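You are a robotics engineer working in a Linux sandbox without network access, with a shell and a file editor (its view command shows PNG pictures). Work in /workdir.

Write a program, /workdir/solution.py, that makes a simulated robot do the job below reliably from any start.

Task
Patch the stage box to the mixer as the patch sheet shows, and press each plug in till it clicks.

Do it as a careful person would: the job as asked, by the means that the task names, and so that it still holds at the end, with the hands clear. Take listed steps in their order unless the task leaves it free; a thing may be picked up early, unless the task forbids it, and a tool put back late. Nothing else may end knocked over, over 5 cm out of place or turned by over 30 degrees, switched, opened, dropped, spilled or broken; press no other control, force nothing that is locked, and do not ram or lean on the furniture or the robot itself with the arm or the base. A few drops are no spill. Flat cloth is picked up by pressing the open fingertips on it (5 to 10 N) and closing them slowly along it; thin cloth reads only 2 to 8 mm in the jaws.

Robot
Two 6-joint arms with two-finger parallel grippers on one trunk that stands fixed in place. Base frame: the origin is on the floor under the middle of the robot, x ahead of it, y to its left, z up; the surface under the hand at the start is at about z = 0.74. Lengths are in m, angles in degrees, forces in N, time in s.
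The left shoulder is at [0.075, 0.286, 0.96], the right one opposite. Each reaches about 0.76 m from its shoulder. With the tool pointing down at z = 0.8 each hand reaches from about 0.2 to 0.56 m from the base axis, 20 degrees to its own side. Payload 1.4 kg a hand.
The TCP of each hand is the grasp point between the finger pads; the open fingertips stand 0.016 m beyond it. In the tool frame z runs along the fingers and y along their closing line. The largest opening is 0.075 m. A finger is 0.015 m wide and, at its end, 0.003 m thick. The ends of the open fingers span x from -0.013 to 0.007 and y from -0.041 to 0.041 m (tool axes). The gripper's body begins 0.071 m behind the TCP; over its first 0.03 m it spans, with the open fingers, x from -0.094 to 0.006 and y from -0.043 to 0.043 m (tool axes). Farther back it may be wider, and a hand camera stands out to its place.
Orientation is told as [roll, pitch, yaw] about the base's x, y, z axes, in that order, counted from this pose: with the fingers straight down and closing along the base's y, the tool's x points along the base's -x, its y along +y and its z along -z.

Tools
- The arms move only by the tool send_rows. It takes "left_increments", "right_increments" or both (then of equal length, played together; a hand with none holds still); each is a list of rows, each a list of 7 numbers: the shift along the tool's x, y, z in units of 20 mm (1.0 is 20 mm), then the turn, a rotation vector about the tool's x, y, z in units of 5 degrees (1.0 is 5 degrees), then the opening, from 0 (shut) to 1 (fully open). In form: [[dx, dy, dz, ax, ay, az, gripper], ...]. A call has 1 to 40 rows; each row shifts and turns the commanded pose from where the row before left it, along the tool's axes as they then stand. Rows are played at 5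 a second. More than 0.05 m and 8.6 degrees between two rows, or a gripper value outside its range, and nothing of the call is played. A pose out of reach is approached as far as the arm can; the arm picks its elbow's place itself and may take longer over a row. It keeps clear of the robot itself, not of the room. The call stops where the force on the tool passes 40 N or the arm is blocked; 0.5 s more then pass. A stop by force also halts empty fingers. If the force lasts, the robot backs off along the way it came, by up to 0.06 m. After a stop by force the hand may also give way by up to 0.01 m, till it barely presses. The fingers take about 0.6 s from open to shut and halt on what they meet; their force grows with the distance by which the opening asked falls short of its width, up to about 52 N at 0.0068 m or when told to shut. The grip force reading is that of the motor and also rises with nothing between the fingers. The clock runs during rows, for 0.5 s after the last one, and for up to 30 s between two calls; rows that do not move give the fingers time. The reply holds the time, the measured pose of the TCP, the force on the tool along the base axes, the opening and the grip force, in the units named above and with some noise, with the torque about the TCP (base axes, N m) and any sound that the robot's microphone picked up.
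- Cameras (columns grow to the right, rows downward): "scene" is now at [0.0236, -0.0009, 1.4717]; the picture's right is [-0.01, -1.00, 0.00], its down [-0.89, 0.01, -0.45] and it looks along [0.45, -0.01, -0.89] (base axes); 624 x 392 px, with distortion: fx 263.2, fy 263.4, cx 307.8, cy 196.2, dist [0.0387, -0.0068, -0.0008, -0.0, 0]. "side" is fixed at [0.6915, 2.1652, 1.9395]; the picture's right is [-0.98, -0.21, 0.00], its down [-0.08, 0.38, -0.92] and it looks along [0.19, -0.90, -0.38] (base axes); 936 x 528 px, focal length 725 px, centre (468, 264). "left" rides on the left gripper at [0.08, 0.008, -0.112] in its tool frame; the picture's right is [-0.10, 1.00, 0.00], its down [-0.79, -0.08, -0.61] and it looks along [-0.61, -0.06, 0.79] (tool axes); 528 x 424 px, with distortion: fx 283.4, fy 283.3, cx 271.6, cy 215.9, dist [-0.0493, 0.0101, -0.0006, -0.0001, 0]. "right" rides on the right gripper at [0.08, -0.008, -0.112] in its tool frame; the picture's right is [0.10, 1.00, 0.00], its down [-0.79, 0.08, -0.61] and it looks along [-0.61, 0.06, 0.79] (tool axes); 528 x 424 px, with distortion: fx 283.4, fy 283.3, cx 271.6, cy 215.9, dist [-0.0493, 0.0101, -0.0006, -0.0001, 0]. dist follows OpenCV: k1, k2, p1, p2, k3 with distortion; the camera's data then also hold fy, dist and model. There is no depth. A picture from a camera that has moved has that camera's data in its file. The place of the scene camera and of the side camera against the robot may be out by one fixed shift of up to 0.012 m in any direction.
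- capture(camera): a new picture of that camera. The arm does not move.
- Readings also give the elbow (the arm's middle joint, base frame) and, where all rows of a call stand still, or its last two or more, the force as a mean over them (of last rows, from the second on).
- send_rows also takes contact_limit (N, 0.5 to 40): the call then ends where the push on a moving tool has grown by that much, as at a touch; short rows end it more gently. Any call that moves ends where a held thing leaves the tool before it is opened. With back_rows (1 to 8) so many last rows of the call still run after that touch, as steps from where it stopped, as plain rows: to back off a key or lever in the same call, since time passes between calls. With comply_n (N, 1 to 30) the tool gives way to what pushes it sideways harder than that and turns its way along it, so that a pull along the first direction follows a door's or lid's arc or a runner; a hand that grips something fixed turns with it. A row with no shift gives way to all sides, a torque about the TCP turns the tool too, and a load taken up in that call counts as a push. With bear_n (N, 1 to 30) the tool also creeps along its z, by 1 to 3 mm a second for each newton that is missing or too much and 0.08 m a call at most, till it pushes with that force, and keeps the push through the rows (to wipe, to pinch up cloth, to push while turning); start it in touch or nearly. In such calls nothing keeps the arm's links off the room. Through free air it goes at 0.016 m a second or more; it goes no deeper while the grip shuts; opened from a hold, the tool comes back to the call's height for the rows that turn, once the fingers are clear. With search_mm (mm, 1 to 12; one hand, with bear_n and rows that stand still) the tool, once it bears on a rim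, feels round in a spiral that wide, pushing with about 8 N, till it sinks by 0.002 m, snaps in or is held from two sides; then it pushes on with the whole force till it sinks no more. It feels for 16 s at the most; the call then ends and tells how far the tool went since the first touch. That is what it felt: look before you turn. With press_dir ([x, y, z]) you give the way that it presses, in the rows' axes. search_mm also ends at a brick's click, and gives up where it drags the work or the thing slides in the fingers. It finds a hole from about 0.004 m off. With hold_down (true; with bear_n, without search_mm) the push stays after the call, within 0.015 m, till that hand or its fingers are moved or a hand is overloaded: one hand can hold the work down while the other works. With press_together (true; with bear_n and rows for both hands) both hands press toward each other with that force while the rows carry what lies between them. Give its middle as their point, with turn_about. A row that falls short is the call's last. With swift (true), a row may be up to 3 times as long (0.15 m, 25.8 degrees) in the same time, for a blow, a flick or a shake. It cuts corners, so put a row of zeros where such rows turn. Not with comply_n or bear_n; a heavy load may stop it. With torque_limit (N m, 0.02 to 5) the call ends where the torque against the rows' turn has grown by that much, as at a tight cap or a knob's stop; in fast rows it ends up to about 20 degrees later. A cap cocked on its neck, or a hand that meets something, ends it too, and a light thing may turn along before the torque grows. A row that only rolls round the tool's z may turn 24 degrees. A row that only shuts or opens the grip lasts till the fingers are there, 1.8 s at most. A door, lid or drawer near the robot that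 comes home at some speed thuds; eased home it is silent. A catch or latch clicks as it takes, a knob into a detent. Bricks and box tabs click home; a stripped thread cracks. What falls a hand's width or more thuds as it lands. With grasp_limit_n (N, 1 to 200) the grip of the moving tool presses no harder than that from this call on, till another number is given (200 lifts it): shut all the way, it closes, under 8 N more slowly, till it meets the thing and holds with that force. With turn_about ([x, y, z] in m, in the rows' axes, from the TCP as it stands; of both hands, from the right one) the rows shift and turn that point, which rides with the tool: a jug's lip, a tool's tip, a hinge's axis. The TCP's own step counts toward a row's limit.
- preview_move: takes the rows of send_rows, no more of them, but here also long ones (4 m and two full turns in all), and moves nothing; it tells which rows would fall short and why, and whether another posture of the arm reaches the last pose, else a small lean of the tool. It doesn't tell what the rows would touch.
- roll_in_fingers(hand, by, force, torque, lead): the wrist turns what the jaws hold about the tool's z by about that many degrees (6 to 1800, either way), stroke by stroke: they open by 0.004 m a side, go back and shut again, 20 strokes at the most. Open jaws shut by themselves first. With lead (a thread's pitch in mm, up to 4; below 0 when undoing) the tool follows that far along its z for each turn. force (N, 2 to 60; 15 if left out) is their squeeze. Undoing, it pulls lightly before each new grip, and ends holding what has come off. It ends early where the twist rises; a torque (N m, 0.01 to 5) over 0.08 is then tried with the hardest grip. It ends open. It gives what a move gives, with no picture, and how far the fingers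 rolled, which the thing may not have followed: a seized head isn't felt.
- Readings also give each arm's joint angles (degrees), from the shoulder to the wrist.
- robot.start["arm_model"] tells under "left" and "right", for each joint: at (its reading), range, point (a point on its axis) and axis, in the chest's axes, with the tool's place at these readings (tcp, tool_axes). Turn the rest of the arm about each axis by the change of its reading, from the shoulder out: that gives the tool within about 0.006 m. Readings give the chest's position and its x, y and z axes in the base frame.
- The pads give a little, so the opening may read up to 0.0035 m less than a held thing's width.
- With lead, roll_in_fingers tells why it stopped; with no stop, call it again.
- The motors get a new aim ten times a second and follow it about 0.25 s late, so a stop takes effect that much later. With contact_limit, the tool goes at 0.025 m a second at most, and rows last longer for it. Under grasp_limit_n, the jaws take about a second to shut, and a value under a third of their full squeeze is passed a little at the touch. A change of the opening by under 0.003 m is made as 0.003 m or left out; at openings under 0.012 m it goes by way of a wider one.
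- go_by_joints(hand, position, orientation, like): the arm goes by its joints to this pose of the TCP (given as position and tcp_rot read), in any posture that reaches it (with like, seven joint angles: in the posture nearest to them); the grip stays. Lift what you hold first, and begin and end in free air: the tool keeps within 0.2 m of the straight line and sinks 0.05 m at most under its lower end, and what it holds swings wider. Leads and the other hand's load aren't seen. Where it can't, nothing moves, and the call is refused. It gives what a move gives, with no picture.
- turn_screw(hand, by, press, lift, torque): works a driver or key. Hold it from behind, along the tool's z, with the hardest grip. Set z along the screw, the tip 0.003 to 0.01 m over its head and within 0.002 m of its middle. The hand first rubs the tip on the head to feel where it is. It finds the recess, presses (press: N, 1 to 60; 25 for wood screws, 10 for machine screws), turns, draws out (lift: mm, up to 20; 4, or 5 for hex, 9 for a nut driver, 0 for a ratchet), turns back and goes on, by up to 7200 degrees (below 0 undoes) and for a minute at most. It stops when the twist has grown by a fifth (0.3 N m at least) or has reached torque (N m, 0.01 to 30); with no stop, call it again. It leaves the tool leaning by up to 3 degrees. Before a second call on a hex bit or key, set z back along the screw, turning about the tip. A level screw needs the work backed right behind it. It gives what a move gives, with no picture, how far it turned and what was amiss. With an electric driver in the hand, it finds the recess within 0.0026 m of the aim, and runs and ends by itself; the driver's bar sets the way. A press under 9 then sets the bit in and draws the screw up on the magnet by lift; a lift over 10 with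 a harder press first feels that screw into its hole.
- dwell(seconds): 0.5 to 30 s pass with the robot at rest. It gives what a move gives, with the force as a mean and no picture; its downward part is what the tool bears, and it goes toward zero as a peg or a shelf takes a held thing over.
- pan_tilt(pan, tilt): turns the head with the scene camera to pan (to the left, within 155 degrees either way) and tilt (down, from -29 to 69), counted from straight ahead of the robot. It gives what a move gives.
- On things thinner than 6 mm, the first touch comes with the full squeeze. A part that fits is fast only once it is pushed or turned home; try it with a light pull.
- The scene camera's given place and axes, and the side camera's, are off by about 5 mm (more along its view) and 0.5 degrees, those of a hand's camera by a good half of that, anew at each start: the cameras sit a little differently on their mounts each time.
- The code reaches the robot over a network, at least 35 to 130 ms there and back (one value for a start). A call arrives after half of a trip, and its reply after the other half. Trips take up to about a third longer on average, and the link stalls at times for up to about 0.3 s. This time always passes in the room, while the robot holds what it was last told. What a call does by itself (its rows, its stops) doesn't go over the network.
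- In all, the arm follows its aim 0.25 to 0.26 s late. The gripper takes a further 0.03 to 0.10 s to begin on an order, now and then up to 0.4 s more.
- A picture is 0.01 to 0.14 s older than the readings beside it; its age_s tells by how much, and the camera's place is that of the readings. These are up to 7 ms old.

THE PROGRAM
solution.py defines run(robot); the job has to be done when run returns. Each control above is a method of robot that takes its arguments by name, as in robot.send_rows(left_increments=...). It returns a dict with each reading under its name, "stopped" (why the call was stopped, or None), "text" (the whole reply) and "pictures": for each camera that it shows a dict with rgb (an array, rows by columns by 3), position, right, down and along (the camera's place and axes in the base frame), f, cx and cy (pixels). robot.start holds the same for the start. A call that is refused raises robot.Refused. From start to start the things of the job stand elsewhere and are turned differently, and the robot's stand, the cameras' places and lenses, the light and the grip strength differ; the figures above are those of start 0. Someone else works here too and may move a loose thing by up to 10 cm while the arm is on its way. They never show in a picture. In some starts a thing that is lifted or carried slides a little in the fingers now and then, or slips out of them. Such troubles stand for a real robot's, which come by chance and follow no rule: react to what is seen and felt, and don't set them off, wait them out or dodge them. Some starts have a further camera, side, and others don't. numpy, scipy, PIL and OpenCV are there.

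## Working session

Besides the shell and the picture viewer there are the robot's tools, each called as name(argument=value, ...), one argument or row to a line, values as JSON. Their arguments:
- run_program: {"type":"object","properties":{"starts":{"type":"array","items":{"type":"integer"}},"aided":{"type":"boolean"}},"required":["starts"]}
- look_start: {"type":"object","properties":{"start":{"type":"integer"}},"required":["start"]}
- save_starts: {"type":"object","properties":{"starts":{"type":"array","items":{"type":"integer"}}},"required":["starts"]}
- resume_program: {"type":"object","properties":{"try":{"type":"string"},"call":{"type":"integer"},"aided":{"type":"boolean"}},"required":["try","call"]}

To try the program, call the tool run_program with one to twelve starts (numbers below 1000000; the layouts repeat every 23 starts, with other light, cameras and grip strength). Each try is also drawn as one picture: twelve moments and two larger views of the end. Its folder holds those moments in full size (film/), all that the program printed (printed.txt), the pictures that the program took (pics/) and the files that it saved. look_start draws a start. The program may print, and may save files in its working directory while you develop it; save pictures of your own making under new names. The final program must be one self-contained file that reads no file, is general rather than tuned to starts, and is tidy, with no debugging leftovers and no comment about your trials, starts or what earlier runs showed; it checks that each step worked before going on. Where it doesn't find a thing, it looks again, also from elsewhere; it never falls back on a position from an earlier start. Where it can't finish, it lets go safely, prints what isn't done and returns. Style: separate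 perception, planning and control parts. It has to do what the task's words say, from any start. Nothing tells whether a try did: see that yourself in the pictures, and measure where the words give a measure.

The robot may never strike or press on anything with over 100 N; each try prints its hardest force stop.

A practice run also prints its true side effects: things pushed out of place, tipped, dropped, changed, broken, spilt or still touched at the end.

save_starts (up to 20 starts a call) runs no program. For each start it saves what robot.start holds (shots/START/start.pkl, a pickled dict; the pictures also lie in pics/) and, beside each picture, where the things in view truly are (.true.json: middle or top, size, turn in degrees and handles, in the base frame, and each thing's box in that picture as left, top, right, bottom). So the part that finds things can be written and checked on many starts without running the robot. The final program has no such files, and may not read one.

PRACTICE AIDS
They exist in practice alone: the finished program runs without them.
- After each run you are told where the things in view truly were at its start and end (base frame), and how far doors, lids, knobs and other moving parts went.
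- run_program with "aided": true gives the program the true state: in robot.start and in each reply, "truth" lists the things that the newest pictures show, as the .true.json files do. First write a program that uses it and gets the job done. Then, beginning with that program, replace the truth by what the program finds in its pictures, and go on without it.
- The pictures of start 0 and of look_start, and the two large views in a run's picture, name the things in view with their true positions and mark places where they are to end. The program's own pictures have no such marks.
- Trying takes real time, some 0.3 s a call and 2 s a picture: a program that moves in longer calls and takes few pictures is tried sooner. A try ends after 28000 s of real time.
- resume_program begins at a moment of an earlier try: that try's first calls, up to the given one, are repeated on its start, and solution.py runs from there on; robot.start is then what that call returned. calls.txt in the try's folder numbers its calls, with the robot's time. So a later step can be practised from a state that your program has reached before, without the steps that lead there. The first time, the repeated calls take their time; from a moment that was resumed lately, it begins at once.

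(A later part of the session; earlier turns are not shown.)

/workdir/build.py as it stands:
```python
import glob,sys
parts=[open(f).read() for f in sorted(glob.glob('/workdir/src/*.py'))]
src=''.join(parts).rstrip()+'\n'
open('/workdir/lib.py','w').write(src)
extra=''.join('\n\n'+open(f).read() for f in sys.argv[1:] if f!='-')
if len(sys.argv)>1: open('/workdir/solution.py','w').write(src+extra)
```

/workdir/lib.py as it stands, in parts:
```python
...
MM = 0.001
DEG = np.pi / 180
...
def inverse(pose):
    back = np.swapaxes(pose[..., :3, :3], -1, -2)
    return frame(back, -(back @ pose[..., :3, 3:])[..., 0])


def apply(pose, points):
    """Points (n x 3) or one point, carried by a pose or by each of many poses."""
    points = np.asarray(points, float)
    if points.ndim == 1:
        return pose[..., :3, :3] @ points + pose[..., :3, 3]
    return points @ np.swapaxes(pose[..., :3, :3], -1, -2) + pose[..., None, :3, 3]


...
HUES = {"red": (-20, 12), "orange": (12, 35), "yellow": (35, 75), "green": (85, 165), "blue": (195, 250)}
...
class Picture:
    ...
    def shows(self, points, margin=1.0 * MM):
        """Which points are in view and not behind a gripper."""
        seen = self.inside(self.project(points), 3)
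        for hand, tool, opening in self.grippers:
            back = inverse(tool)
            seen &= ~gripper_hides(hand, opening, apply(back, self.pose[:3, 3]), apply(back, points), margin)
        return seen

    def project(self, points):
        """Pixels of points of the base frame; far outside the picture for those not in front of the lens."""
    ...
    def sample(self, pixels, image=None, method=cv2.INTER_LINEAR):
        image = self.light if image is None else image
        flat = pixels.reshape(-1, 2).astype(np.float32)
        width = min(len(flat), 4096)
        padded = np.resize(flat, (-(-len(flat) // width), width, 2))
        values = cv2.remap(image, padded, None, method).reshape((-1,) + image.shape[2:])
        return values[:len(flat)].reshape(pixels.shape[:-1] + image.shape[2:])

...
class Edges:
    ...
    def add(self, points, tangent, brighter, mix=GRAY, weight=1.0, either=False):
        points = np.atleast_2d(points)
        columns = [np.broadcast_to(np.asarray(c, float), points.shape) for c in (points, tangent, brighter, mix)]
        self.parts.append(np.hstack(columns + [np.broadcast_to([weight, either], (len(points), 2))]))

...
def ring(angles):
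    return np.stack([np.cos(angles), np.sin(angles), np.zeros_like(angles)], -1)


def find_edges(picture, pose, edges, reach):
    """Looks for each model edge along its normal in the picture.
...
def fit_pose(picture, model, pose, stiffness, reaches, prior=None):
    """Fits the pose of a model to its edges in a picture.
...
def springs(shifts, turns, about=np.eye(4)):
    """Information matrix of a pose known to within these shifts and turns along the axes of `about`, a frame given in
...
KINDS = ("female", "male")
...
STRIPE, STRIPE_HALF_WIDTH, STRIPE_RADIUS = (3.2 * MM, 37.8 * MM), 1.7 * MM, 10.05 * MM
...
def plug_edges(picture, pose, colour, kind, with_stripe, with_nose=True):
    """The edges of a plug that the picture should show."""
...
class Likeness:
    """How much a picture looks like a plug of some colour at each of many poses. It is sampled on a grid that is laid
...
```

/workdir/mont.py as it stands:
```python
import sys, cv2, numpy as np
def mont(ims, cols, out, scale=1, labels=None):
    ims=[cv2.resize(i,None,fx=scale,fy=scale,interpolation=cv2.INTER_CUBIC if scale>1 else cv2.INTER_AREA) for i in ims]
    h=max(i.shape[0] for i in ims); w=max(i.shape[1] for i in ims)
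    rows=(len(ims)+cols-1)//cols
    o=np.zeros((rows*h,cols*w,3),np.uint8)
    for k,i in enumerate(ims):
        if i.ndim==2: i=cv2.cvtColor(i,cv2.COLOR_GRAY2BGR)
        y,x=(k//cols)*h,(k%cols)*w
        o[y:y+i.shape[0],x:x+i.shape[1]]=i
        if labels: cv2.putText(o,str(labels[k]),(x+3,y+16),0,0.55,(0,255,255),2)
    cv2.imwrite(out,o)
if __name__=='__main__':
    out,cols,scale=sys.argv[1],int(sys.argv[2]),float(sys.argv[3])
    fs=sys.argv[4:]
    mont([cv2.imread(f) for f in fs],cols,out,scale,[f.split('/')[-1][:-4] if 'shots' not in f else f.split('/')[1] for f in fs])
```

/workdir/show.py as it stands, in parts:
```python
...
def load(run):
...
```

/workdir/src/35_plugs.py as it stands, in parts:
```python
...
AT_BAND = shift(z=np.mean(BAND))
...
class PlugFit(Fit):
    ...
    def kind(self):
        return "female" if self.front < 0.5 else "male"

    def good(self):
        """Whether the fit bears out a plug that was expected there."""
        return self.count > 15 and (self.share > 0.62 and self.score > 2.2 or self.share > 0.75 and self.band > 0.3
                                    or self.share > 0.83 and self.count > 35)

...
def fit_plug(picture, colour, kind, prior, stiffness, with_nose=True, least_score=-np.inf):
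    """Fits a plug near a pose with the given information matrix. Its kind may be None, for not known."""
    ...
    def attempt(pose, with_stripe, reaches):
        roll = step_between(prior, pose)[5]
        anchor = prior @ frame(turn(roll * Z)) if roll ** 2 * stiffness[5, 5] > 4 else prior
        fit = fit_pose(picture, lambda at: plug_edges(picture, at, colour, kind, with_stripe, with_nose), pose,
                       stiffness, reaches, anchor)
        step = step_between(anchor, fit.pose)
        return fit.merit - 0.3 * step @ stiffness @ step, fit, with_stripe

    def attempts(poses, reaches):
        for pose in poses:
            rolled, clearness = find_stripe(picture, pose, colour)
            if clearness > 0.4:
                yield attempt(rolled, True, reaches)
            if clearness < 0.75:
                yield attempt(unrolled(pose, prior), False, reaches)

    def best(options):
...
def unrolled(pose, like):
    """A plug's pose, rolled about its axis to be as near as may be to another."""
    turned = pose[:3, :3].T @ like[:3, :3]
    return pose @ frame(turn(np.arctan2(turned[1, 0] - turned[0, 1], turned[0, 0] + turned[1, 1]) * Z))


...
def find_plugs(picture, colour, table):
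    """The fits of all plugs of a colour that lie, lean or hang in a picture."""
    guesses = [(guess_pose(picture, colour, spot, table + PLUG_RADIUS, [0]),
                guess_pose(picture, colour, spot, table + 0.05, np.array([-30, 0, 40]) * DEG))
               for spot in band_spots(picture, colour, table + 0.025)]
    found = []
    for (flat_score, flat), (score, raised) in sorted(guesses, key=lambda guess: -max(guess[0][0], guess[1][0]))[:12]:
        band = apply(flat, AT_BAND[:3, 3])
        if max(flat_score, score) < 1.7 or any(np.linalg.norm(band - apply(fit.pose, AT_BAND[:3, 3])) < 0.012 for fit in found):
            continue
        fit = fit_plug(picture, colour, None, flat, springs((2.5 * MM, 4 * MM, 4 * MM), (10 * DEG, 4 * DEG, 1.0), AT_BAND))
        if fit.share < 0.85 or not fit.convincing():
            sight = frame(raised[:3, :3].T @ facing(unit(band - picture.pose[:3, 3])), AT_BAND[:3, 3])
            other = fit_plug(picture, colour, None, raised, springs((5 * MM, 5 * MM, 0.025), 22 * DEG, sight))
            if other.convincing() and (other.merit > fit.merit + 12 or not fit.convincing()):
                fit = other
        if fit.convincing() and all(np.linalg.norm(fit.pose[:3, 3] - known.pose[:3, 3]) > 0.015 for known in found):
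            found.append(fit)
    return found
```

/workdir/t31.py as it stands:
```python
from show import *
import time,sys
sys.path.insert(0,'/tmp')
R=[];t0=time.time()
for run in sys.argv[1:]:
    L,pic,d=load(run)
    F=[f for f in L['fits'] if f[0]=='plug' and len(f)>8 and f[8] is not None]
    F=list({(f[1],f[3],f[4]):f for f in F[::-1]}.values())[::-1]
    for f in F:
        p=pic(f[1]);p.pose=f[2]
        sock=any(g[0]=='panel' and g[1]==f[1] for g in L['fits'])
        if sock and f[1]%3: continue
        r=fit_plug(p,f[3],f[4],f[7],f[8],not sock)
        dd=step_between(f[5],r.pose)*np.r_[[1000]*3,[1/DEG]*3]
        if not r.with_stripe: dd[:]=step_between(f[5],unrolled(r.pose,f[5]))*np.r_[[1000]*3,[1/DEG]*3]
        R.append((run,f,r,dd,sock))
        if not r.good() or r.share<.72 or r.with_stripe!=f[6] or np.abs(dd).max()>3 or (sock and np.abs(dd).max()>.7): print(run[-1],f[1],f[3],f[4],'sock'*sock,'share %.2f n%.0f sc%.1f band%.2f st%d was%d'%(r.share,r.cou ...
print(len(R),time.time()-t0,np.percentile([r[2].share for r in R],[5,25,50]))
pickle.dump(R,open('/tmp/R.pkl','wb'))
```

View /workdir/v/a.png

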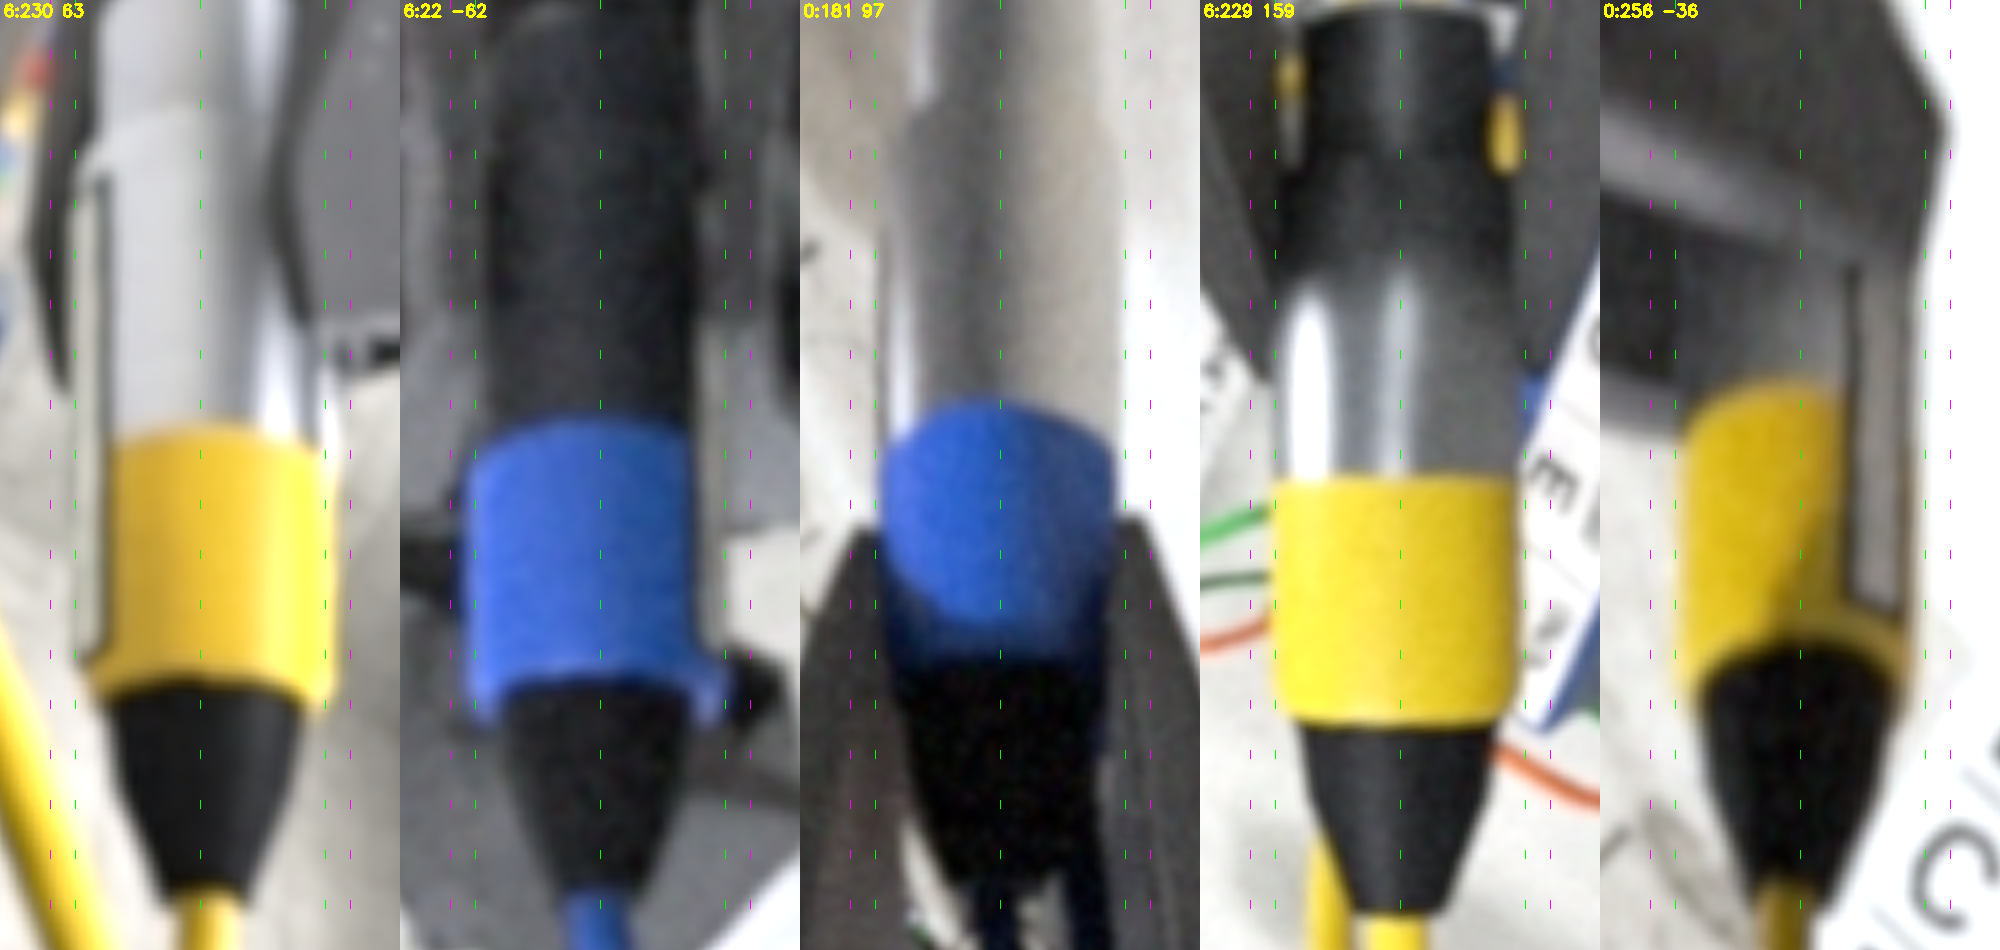

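```bash
cd /workdir && cat > t34.py <<'E'
from show import *
R=pickle.load(open('/tmp/R.pkl','rb'));LL={};D=[]
for run,f,r,dd,sock in R:
    if r.share<.82: continue
    if run not in LL: LL[run]=load(run)
    p=LL[run][1](f[1]);p.pose=f[2]
    e=plug_edges(p,r.pose,f[3],f[4],r.with_stripe,not sock)
    e=e[(np.abs(e[:,5])>.9)]
    nrm,fd,w=find_edges(p,r.pose,e,4)
    P=apply(r.pose,e[:,:3]);dep=(P-p.pose[:3,3])@p.pose[:3,2];rad=np.hypot(e[:,0],e[:,1])
    outw=np.sign((e[:,6:8]*e[:,:2]).sum(1))
    for k in range(len(e)):
        if w[k]>.5*e[k,12] and abs(e[k,1])!=STRIPE_HALF_WIDTH: D.append((f[4]=='male',round(e[k,2]*1000,0),(fd[k]+(.1 if e[k,13]==0 else 0))*dep[k]/283*outw[k]*1000,rad[k]*1000))
D=np.array(D)
for m in (0,1):
    for z in np.unique(D[:,1]):
        s=D[(D[:,0]==m)&(D[:,1]==z)]
        if len(s)>5: print(m,z,len(s),'r %.2f'%s[:,3].mean(),np.percentile(s[:,2],[25,50,75]).round(2))
E
python3 t34.py
```

```text
0 -9.0 111 r 8.90 [-0.06  0.02  0.13]
0 -7.0 106 r 8.90 [-0.14  0.02  0.08]
0 -4.0 101 r 8.90 [-0.03  0.07  0.47]
0 -2.0 90 r 8.90 [0.43 0.71 1.02]
0 3.0 116 r 9.90 [-0.05  0.04  0.13]
0 6.0 116 r 9.90 [-0.04  0.04  0.1 ]
0 8.0 122 r 9.90 [-0.04  0.05  0.11]
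0 10.0 123 r 9.90 [-0.05  0.01  0.11]
0 13.0 129 r 9.90 [-0.08  0.02  0.12]
0 15.0 157 r 9.90 [-0.08  0.02  0.14]
0 17.0 170 r 9.90 [-0.09  0.01  0.14]
0 19.0 177 r 9.90 [-0.09  0.02  0.15]
0 26.0 130 r 10.15 [-0.22 -0.03  0.14]
0 28.0 134 r 10.15 [-0.29 -0.06  0.15]
0 30.0 111 r 10.15 [-0.28 -0.05  0.07]
0 32.0 108 r 10.15 [-0.27 -0.09  0.05]
0 34.0 110 r 10.15 [-0.29 -0.13 -0.01]
0 36.0 113 r 10.15 [-0.26 -0.13  0.  ]
0 38.0 113 r 10.15 [-0.32 -0.15 -0.  ]
0 43.0 96 r 8.82 [-0.6  -0.37 -0.14]
0 47.0 172 r 7.61 [-0.04  0.08  0.19]
0 51.0 176 r 6.39 [-0.09  0.02  0.16]
0 55.0 175 r 5.18 [-0.36 -0.25 -0.12]
1 -12.0 104 r 7.90 [-0.18  0.04  0.17]
1 -9.0 107 r 7.90 [-0.13  0.01  0.16]
1 -5.0 105 r 7.90 [-0.07  0.06  0.28]
1 -2.0 88 r 7.90 [-0.01  0.24  1.42]
1 3.0 75 r 9.90 [-0.11  0.03  0.19]
1 6.0 75 r 9.90 [-0.06  0.05  0.2 ]
1 8.0 85 r 9.90 [-0.04  0.06  0.21]
1 10.0 98 r 9.90 [-0.06  0.07  0.2 ]
1 13.0 105 r 9.90 [-0.08  0.07  0.19]
1 15.0 115 r 9.90 [-0.09  0.06  0.21]
1 17.0 125 r 9.90 [-0.1   0.05  0.25]
1 19.0 133 r 9.90 [-0.11  0.09  0.3 ]
1 26.0 126 r 10.15 [-0.26 -0.06  0.05]
1 28.0 118 r 10.15 [-0.29 -0.11 -0.  ]
1 30.0 109 r 10.15 [-0.29 -0.12 -0.  ]
1 32.0 103 r 10.15 [-0.28 -0.14  0.  ]
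1 34.0 107 r 10.15 [-0.28 -0.13 -0.02]
1 36.0 106 r 10.15 [-0.25 -0.14 -0.02]
1 38.0 105 r 10.15 [-0.27 -0.17 -0.05]
1 43.0 87 r 8.82 [-0.68 -0.49 -0.25]
1 47.0 129 r 7.61 [-0.07  0.04  0.19]
1 51.0 132 r 6.39 [-0.14  0.01  0.16]
1 55.0 136 r 5.18 [-0.4  -0.24 -0.07]
```

```bash
cd /workdir && python3 - <<'E'
s=open('src/35_plugs.py').read()
s=s.replace('''            if clearness > 0.4:
                yield attempt(rolled, True, reaches)
            if clearness < 0.75:
                yield attempt(unrolled(pose, prior), False, reaches)
''','''            striped = [attempt(rolled, True, reaches)] if clearness > 0.4 else []
            yield from striped
            if clearness < 0.75 or striped[0][1].share < 0.8:
                yield attempt(unrolled(pose, prior), False, reaches)
''')
s=s.replace("self.share > 0.62 and self.score > 2.2","self.share > 0.62 and self.score > 2.0")
s=s.replace('''fit = fit_plug(picture, colour, None, flat, springs((2.5 * MM, 4 * MM, 4 * MM), (10 * DEG, 4 * DEG, 1.0), AT_BAND))''','''lying = springs((2.5 * MM, 4 * MM, 4 * MM), (10 * DEG, 4 * DEG, 1.0), AT_BAND)
        fit = fit_plug(picture, colour, None, flat, lying, least_score=2.7)''')
s=s.replace("22 * DEG, sight))","22 * DEG, sight), least_score=2.9)")
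open('src/35_plugs.py','w').write(s)
E
python3 build.py; python3 t31.py 017_start0 017_start6 | grep -E "BAD|254|^[0-9]{3} "; cat > t35.py <<'E'
from show import *
import time,sys,re
T=0;N=0
for run in sys.argv[1:]:
    L,pic,d=load(run)
    txt=open(d+'/printed.txt').read()
    seen=set()
    for m in re.finditer(r'scan pic(\d+) (.*)',txt):
        n=int(m[1]);p=pic(n);key=tuple((p.pose[:3,3]*200).round())+(m[2][:2],)
        if key in seen: continue
        seen.add(key)
        t=time.time();o=[]
        for c in HUES:
            for f in find_plugs(p,c,.74): o.append('%s%s%s s%.2f n%.0f sc%.1f'%(c[0],f.kind()[0],(apply(f.pose,22*MM*Z)*1000).round().astype(int),f.share,f.count,f.score))
        T+=time.time()-t;N+=1
        print(n,'OLD',m[2]);print('    ',' | '.join(o))
print(T/N)
E
python3 t35.py 017_start0 | cut -c1-330
```

```text
0 254 yellow male  share 0.77 n41 sc3.2 band0.93 st1 was1 [ 2.000e-01  5.000e-01 -2.000e-01  1.000e-01 -2.000e-01  1.407e+02] 
223 29.265952110290527 [0.7665488  0.86295872 0.89620253]
11 OLD bf[353  93 751]e15 of[276 229 753]e12 om[301 182 750]e11
     om[301 182 749] s0.97 n79 sc3.7 | of[276 229 752] s1.00 n92 sc3.8 | bf[354  93 750] s0.99 n89 sc3.5
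12 OLD bf[354  93 751]e14 bm[352  43 751]e14
     bf[354  93 751] s1.00 n90 sc4.0 | bm[352  43 751] s0.99 n80 sc4.0
26 OLD of[276 229 753]e12 om[300 182 750]e11
     of[276 229 752] s1.00 n92 sc3.8 | om[301 182 748] s0.99 n80 sc3.8
27 OLD rf[ 389 -429  752]e20 rm[ 401 -477  753]e21
     rm[ 403 -478  751] s0.94 n74 sc3.4 | rf[ 389 -429  751] s1.00 n90 sc3.3
28 OLD 
     
29 OLD yf[245 341 752]e15 ym[232 292 749]e14 of[272 231 750]e16 om[295 184 750]e16
     om[295 184 749] s0.99 n80 sc3.9 | of[272 230 750] s0.97 n87 sc3.9 | ym[232 292 747] s0.98 n52 sc3.9 | yf[245 341 750] s0.99 n81 sc3.9
30 OLD rf[ 389 -429  751]e20 rm[ 402 -477  753]e20
     rm[ 404 -477  750] s0.91 n72 sc3.3 | rf[ 390 -429  751] s0.99 n89 sc3.5
31 OLD bm[353  27 749]e11
     bm[353  27 748] s0.86 n46 sc3.5
32 OLD rf[ 392 -429  751]e17 rm[ 406 -478  751]e16
     rm[ 407 -478  750] s0.96 n73 sc3.8 | rm[ 393 -430  750] s0.93 n38 sc3.9
33 OLD om[303 176 757]e14
     om[303 181 753] s0.86 n39 sc3.3
34 OLD 
     
35 OLD 
     
36 OLD of[276 229 752]e12 om[300 182 751]e11
     om[301 182 749] s0.97 n76 sc3.7 | of[277 229 752] s1.00 n92 sc3.9
38 OLD om[299 183 751]e12
     om[300 183 752] s0.92 n59 sc3.1
41 OLD bm[353  27 750]e11
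     bm[352  26 748] s0.88 n47 sc3.5
42 OLD rm[ 406 -478  752]e17
     rm[ 406 -478  751] s0.92 n70 sc3.8
43 OLD om[304 176 757]e14
     om[304 179 754] s0.78 n43 sc3.4
44 OLD 
     
45 OLD 
     
47 OLD rf[ 388 -429  752]e21 rm[ 401 -478  753]e21
     rf[ 388 -429  751] s1.00 n90 sc3.5 | rm[ 402 -478  751] s0.91 n72 sc3.2
48 OLD of[277 224 756]e16 om[300 179 756]e14
     om[300 182 754] s0.96 n62 sc3.0
49 OLD yf[245 341 751]e15 ym[232 292 749]e14 of[271 231 751]e17 om[295 184 750]e16
     om[295 183 749] s0.97 n79 sc3.9 | of[271 230 750] s1.00 n84 sc3.9 | yf[245 341 750] s1.00 n80 sc3.9 | yf[232 292 747] s0.97 n46 sc3.9
50 OLD rf[ 389 -430  752]e20 rm[ 403 -478  752]e20
     rm[ 404 -477  750] s0.93 n74 sc3.3 | rf[ 390 -429  751] s0.99 n89 sc3.4
52 OLD rf[ 392 -430  752]e17 rm[ 406 -478  752]e16
     rm[ 406 -478  750] s0.93 n70 sc3.8 | rm[ 393 -430  749] s0.93 n38 sc3.9
55 OLD 
     
63 OLD om[304 175 757]e15
     om[303 180 754] s0.86 n38 sc3.2
66 OLD of[276 229 752]e12 om[300 182 750]e11
     om[301 182 749] s0.96 n78 sc3.7 | of[276 229 752] s1.00 n92 sc3.9
68 OLD 
     om[300 182 753] s0.88 n52 sc3.1
70 OLD rf[ 389 -430  751]e20 rm[ 402 -478  752]e20
     rf[ 389 -429  751] s0.99 n89 sc3.5 | rm[ 403 -477  750] s0.90 n71 sc3.2
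71 OLD bm[354  27 749]e10
     bm[354  27 748] s0.89 n47 sc3.5
72 OLD rm[ 406 -478  752]e16
     rm[ 407 -478  751] s0.94 n71 sc3.8
74 OLD 
     
75 OLD 
     
76 OLD yf[245 340 752]e14 ym[233 292 751]e13 of[272 229 751]e16 om[296 183 750]e16
     of[272 229 751] s1.00 n92 sc4.0 | om[296 182 750] s0.99 n80 sc4.0 | ym[233 292 751] s0.99 n80 sc4.0 | yf[245 340 752] s1.00 n90 sc4.0
101 OLD ym[285 186 747]e11 of[279 162 754]e13
     of[280 162 753] s0.84 n45 sc3.0 | ym[285 186 747] s0.91 n46 sc3.5
104 OLD bm[351  24 753]e15 ym[284 186 750]e11 of[280 160 753]e13 om[285 131 752]e13 rf[ 355 -302  799]e141
     rf[ 363 -311  795] s0.81 n52 sc3.4 | om[287 129 746] s0.86 n46 sc3.5 | of[280 160 754] s0.92 n57 sc3.5 | ym[284 186 749] s0.91 n48 sc3.6 | bm[353  21 750] s0.91 n41 sc3.2
107 OLD bm[351  24 753]e16 ym[284 186 753]e12 of[280 160 753]e13 om[285 131 752]e13 rf[ 383 -421  758]e26
     om[287 129 745] s0.88 n46 sc3.5 | of[280 160 753] s0.92 n59 sc3.4 | ym[284 186 753] s0.94 n50 sc3.6 | bm[353  21 750] s0.93 n41 sc3.1
116 OLD bm[509 -47 803]e172 ym[506 -97 798]e361 rf[ 391 -429  753]e18 rm[ 405 -477  753]e18
     rf[ 391 -429  753] s0.98 n90 sc4.0 | rm[ 405 -478  752] s0.97 n79 sc3.8 | yf[511 -91 793] s0.74 n56 sc3.8
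134 OLD rm[ 439 -405  755]e19
     rm[ 439 -405  755] s0.91 n48 sc3.7
148 OLD bm[353  26 753]e14 ym[287 185 752]e11 of[281 161 753]e12 om[287 132 749]e11
     om[287 132 749] s0.93 n49 sc3.5 | of[281 161 753] s0.94 n60 sc3.5 | ym[287 185 752] s0.86 n41 sc3.6 | bm[355  24 749] s0.82 n42 sc3.3
162 OLD bm[354  25 752]e12
     bm[355  25 751] s0.89 n46 sc2.9
170 OLD bm[405  88 766]e11 of[324 107 752]e11
     of[324 107 751] s1.00 n63 sc3.9 | bm[405  88 767] s0.97 n79 sc3.6
173 OLD bm[406  88 767]e11 of[324 107 753]e11
     of[324 107 752] s1.00 n70 sc3.9 | bm[405  88 767] s0.99 n80 sc3.7
196 OLD 
     
197 OLD 
     
198 OLD of[352  92 748]e19
     of[351  95 752] s0.91 n40 sc3.0
199 OLD 
     
200 OLD ym[387  45 757]e13 of[358  95 750]e12
     rf[510 -47 785] s0.80 n41 sc2.8 | of[358  95 750] s0.98 n67 sc3.5 | ym[387  44 755] s0.94 n78 sc3.8
201 OLD 
     
202 OLD of[361  92 751]e9
     of[361  93 751] s0.86 n71 sc3.3
204 OLD 
     
205 OLD of[356  91 753]e15
     of[356  91 753] s0.92 n82 sc3.4 | ym[385  42 762] s0.95 n40 sc3.5
207 OLD ym[390  45 764]e10
     
208 OLD 
     
209 OLD 
     
210 OLD ym[386  44 757]e14 of[358  94 750]e12
     rf[508 -50 783] s0.74 n38 sc2.8 | of[358  94 750] s0.98 n68 sc3.5 | ym[386  43 755] s0.94 n78 sc3.8 | bf[ 516 -103  781] s0.73 n46 sc2.8
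211 OLD 
     
214 OLD 
     
219 OLD 
     
221 OLD 
     
222 OLD ym[389  37 774]e19 of[362  91 753]e10
     of[362  92 752] s0.89 n75 sc3.3
223 OLD 
     
225 OLD of[357  91 752]e14
     of[357  91 752] s0.91 n82 sc3.5
228 OLD 
     
229 OLD 
     
230 OLD ym[385  44 757]e14 of[358  94 750]e12
     of[358  94 750] s0.99 n64 sc3.5 | ym[385  43 755] s0.92 n76 sc3.8
232 OLD of[361  91 754]e10
     of[361  93 752] s0.87 n72 sc3.2
240 OLD ym[386  44 757]e14 of[358  94 750]e12
     of[358  94 751] s0.99 n66 sc3.5 | ym[386  43 756] s0.93 n77 sc3.8
241 OLD 
     
242 OLD of[361  90 753]e10
     of[361  92 751] s0.83 n69 sc3.2
244 OLD 
     
245 OLD ym[389  41 756]e13 of[359  90 752]e12
     of[359  90 751] s0.99 n91 sc3.8 | ym[390  41 754] s0.89 n72 sc3.9
3.8426896267467074
```

```bash
cd /workdir && python3 show.py 017_start0 26 27 29 101 104 200 -s 1.25 -c 3
```

```text
(no output)
```

View /workdir/v/a.png

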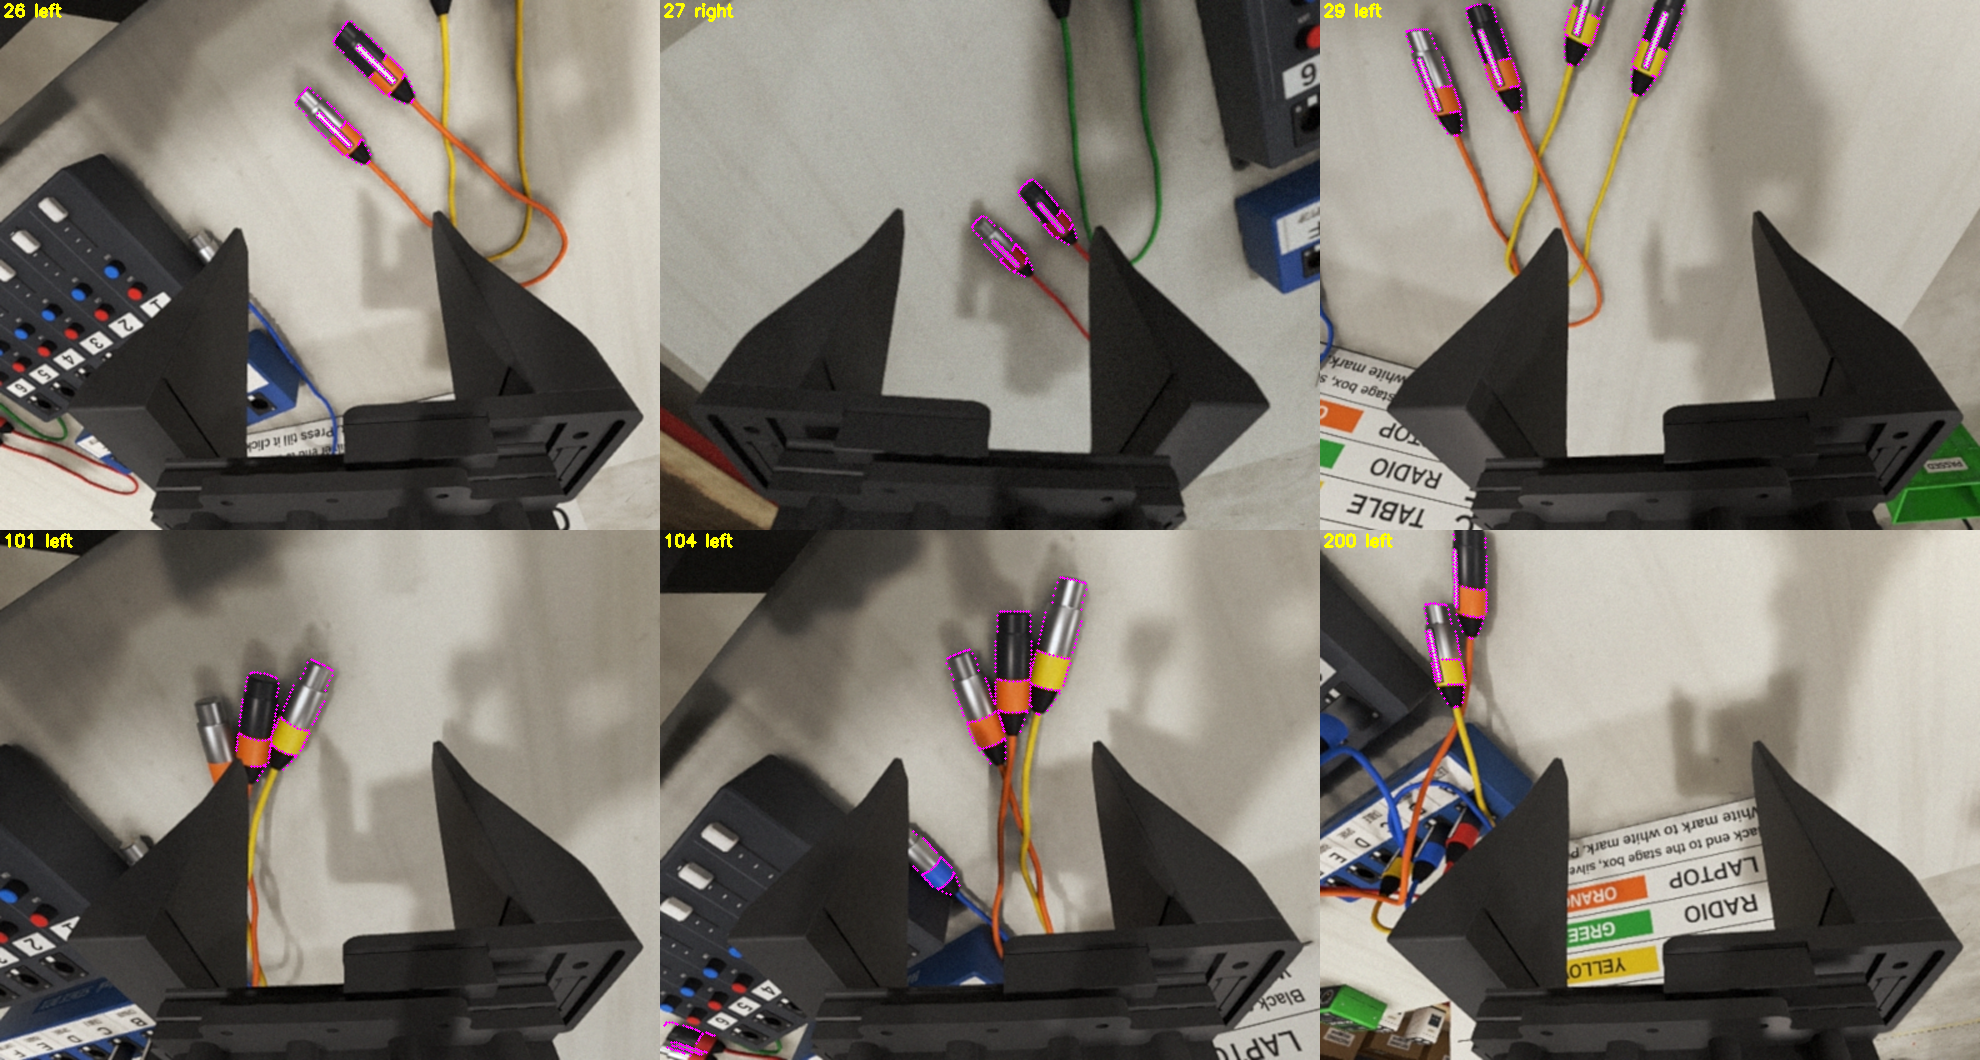

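```bash
cd /workdir && python3 - <<'E'
import json,glob,numpy as np
names=set()
for s in range(23):
    T={}
    for f in glob.glob(f'shots/{s}/**/*.true.json',recursive=True):
        j=json.load(open(f))
        for t in (j if isinstance(j,list) else j.get('things',j.get('truth',[]))): T[t['name']]=t
    names|=set(T)
    if s==0: print([ (k,{a:b for a,b in v.items() if a!='name'}) for k,v in T.items() if 'plug' not in k])
    sh=[v for k,v in T.items() if 'sheet' in k];sb=[v for k,v in T.items() if k=='stage box'];mx=[v for k,v in T.items() if k=='mixer']
    if sh and sb: print(s,sh[0].get('centre'),sh[0].get('size'),sh[0].get('turn'),sh[0].get('yaw'),(np.array(sh[0]['centre'])-sb[0]['centre']).round(3),sb[0].get('turn'))
print(names)
E
ls runs/017_start0/pics | head -30 | tr '\n' ' '; python3 show.py 017_start0 1:10 -s 0.75 -c 5 -r
```

```text
[('red lead', {'centre': [0.552, -0.407, 0.744], 'corners': [[0.642, -0.404, 0.742], [0.625, -0.359, 0.742], [0.439, -0.414, 0.75], [0.453, -0.462, 0.75]], 'top_z': 0.75, 'box': [-6, 244, 56, 307]}), ('blue lead', {'centre': [0.509, 0.07, 0.744], 'corners': [[0.596, 0.091, 0.742], [0.399, 0.097, 0.75], [0.398, 0.047, 0.75], [0.598, 0.044, 0.742]], 'top_z': 0.75, 'box': [252, 200, 296, 295]}), ('yellow lead', {'centre': [0.391, 0.282, 0.745], 'corners': [[0.482, 0.282, 0.742], [0.29, 0.334, 0.75], [0.278, 0.285, 0.75], [0.466, 0.235, 0.746]], 'top_z': 0.75, 'box': [390, 106, 494, 232]}), ('green lead', {'centre': [0.391, -0.358, 0.744], 'corners': [[0.486, -0.359, 0.742], [0.286, -0.314, 0.75], [0.277, -0.364, 0.75], [0.479, -0.392, 0.742]], 'top_z': 0.75, 'box': [-6, 184, 22, 248]}), ('orange lead', {'centre': [0.431, 0.263, 0.748], 'corners': [[0.519, 0.275, 0.753], [0.495, 0.324, 0.748], [0.317, 0.244, 0.75], [0.343, 0.195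, 0.75]], 'top_z': 0.753, 'box': [368, 141, 437, 243]}), ('six channel mixer', {'centre': [0.329, -0.131, 0.77], 'size': [0.284, 0.18, 0.061], 'yaw': -87.0, 'tilt': 0, 'foot_top_z': [0.74, 0.801], 'box': [-6, 65, 234, 234]})]
{'yellow male plug', 'six channel mixer', 'blue male plug', 'yellow female plug', 'orange lead', 'green lead', 'orange male plug', 'red female plug', 'yellow lead', 'orange female plug', 'blue female plug', 'red lead', 'red male plug', 'green female plug', 'blue lead', 'green male plug'}
000_left.json 000_left.png 000_right.json 000_right.png 000_scene.json 000_scene.png 000_side.json 000_side.png 003_left.json 003_left.png 006_left.json 006_left.png 009_left.json 009_left.png 012_left.json 012_left.png 014_left.json 014_left.png 018_right.json 018_right.png 021_right.json 021_right.png 023_right.json 023_right.png 026_right.json 026_right.png 028_right.json 028_right.png 032_left.json 032_left.png 
```

View /workdir/v/a.png

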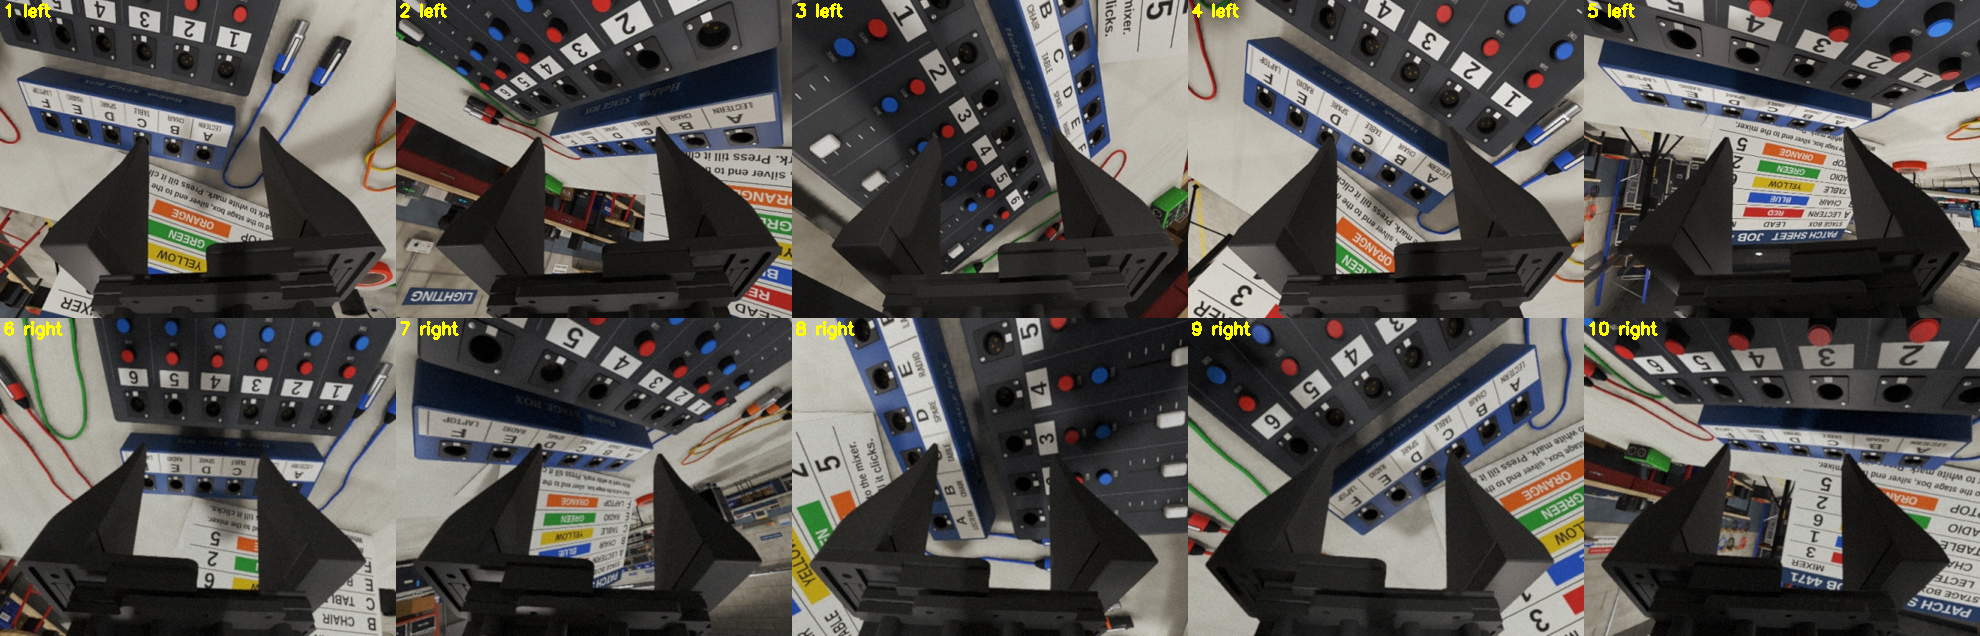

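```bash
cd /workdir && cat > t36.py <<'E'
from show import *
import re,sys
out=[]
for run in ('017_start0','017_start6'):
    L,pic,d=load(run);seen=set()
    for f in L['fits']:
        if f[0]!='plug' or f[5][2,3]>.775: continue
        p=pic(f[1]);p.pose=f[2]
        key=tuple((p.pose[:3,3]*100).round())+(f[3],f[4])
        if key in seen: continue
        seen.add(key)
        lk=Likeness(p,f[5][None],f[3])
        ms=[fit_pose(p,lambda at:plug_edges(p,at,f[3],k,f[6]),f[5],springs(2*MM,3*DEG),(3,2,2)).merit for k in KINDS]
        # brightness of the front against the boot and the band
        eye=apply(inverse(f[5]),p.pose[:3,3]);b=np.arctan2(eye[1],eye[0])
        pts=apply(f[5],(9*MM*ring(b+np.linspace(-.9,.9,9))+np.array([-8,-5,-2,4,8,12,16,20])[:,None,None]*MM*Z).reshape(-1,3))
        sh=p.shows(pts);v=p.sample(p.project(pts),p.tones).min(1)[sh]
        if sh.mean()>.2: out.append((f[4],run[-1],f[1],f[3],lk.front[0],sh.mean(),ms[1]-ms[0],np.percentile(v,35),np.percentile(v,60),f[7] is None))
for k in KINDS:
    o=[x for x in out if x[0]==k];a=np.array([x[4:] for x in o],float)
    print(k,len(o));print(np.percentile(a,[0,3,10,50,90,97,100],axis=0).round(2))
    for x in o:
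        if (x[4]>.4 if k=='female' else x[4]<.6): print(x[:4],np.round(x[4:],2))
E
python3 t36.py
```

```text
female 65
[[  0.16   0.29 -19.5    0.09   0.11   0.  ]
 [  0.18   0.65 -19.14   0.1    0.13   0.  ]
 [  0.2    0.94 -18.28   0.12   0.17   0.  ]
 [  0.27   1.   -14.18   0.19   0.25   1.  ]
 [  0.36   1.    -6.07   0.23   0.31   1.  ]
 [  0.41   1.    -3.5    0.24   0.37   1.  ]
 [  0.41   1.    -1.78   0.26   0.42   1.  ]]
('female', '0', 117, 'red') [  0.41   1.   -12.32   0.23   0.29   0.  ]
('female', '0', 118, 'red') [ 0.41  1.   -8.48  0.23  0.31  0.  ]
('female', '6', 49, 'green') [ 0.41  0.67 -6.18  0.17  0.37  1.  ]
male 97
[[  0.38   0.32 -10.82   0.29   0.35   0.  ]
 [  0.48   0.58  -8.74   0.32   0.38   0.  ]
 [  0.53   0.84  -5.2    0.37   0.46   0.  ]
 [  0.64   1.     0.54   0.5    0.67   1.  ]
 [  0.8    1.     6.01   0.62   0.79   1.  ]
 [  0.9    1.     8.23   0.65   0.84   1.  ]
 [  1.05   1.     9.82   0.69   0.9    1.  ]]
('male', '0', 11, 'orange') [ 0.57  1.   -0.9   0.51  0.8   1.  ]
('male', '0', 26, 'orange') [0.59 1.   1.5  0.53 0.77 1.  ]
('male', '0', 30, 'red') [0.6  1.   8.32 0.41 0.52 1.  ]
('male', '0', 76, 'yellow') [0.55 1.   7.74 0.51 0.65 1.  ]
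('male', '0', 104, 'orange') [ 0.57  1.   -1.38  0.47  0.7   1.  ]
('male', '0', 110, 'orange') [0.57 1.   2.46 0.46 0.69 1.  ]
('male', '0', 113, 'orange') [0.58 1.   7.9  0.51 0.72 1.  ]
('male', '0', 135, 'red') [ 0.48  1.   -4.74  0.33  0.36  0.  ]
('male', '0', 136, 'red') [ 0.45  1.   -2.66  0.31  0.35  0.  ]
('male', '0', 148, 'blue') [ 0.59  1.   -3.3   0.57  0.65  1.  ]
('male', '0', 148, 'orange') [0.52 1.   3.42 0.45 0.71 1.  ]
('male', '0', 149, 'orange') [ 0.57  1.   -1.7   0.44  0.56  0.  ]
('male', '0', 150, 'orange') [0.53 1.   0.22 0.39 0.49 0.  ]
('male', '0', 163, 'blue') [ 0.54  1.   -6.72  0.46  0.63  0.  ]
('male', '0', 175, 'blue') [ 0.59  1.   -3.04  0.46  0.58  0.  ]
('male', '0', 207, 'yellow') [0.51 1.   4.86 0.4  0.64 1.  ]
('male', '0', 227, 'yellow') [0.51 1.   4.54 0.38 0.59 1.  ]
('male', '6', 12, 'orange') [ 0.58  0.9  -2.7   0.53  0.78  1.  ]
('male', '6', 117, 'red') [0.4  1.   0.54 0.37 0.43 0.  ]
('male', '6', 118, 'red') [ 0.38  1.   -3.78  0.36  0.38  0.  ]
('male', '6', 130, 'yellow') [ 0.57  0.54 -1.7   0.38  0.47  1.  ]
('male', '6', 134, 'yellow') [0.59 1.   2.46 0.41 0.51 1.  ]
('male', '6', 135, 'orange') [0.53 1.   3.42 0.4  0.57 0.  ]
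('male', '6', 136, 'orange') [ 0.49  1.   -3.3   0.37  0.5   0.  ]
('male', '6', 153, 'yellow') [ 0.58  1.   -1.86  0.39  0.46  1.  ]
('male', '6', 155, 'yellow') [ 0.52  0.58 -0.34  0.45  0.56  1.  ]
('male', '6', 175, 'yellow') [0.56 1.   1.02 0.38 0.46 1.  ]
('male', '6', 197, 'yellow') [0.56 1.   2.94 0.38 0.46 1.  ]
('male', '6', 210, 'green') [ 0.6   1.   -0.42  0.29  0.36  0.  ]
('male', '6', 225, 'yellow') [ 0.53  1.   -1.38  0.45  0.59  0.  ]
```

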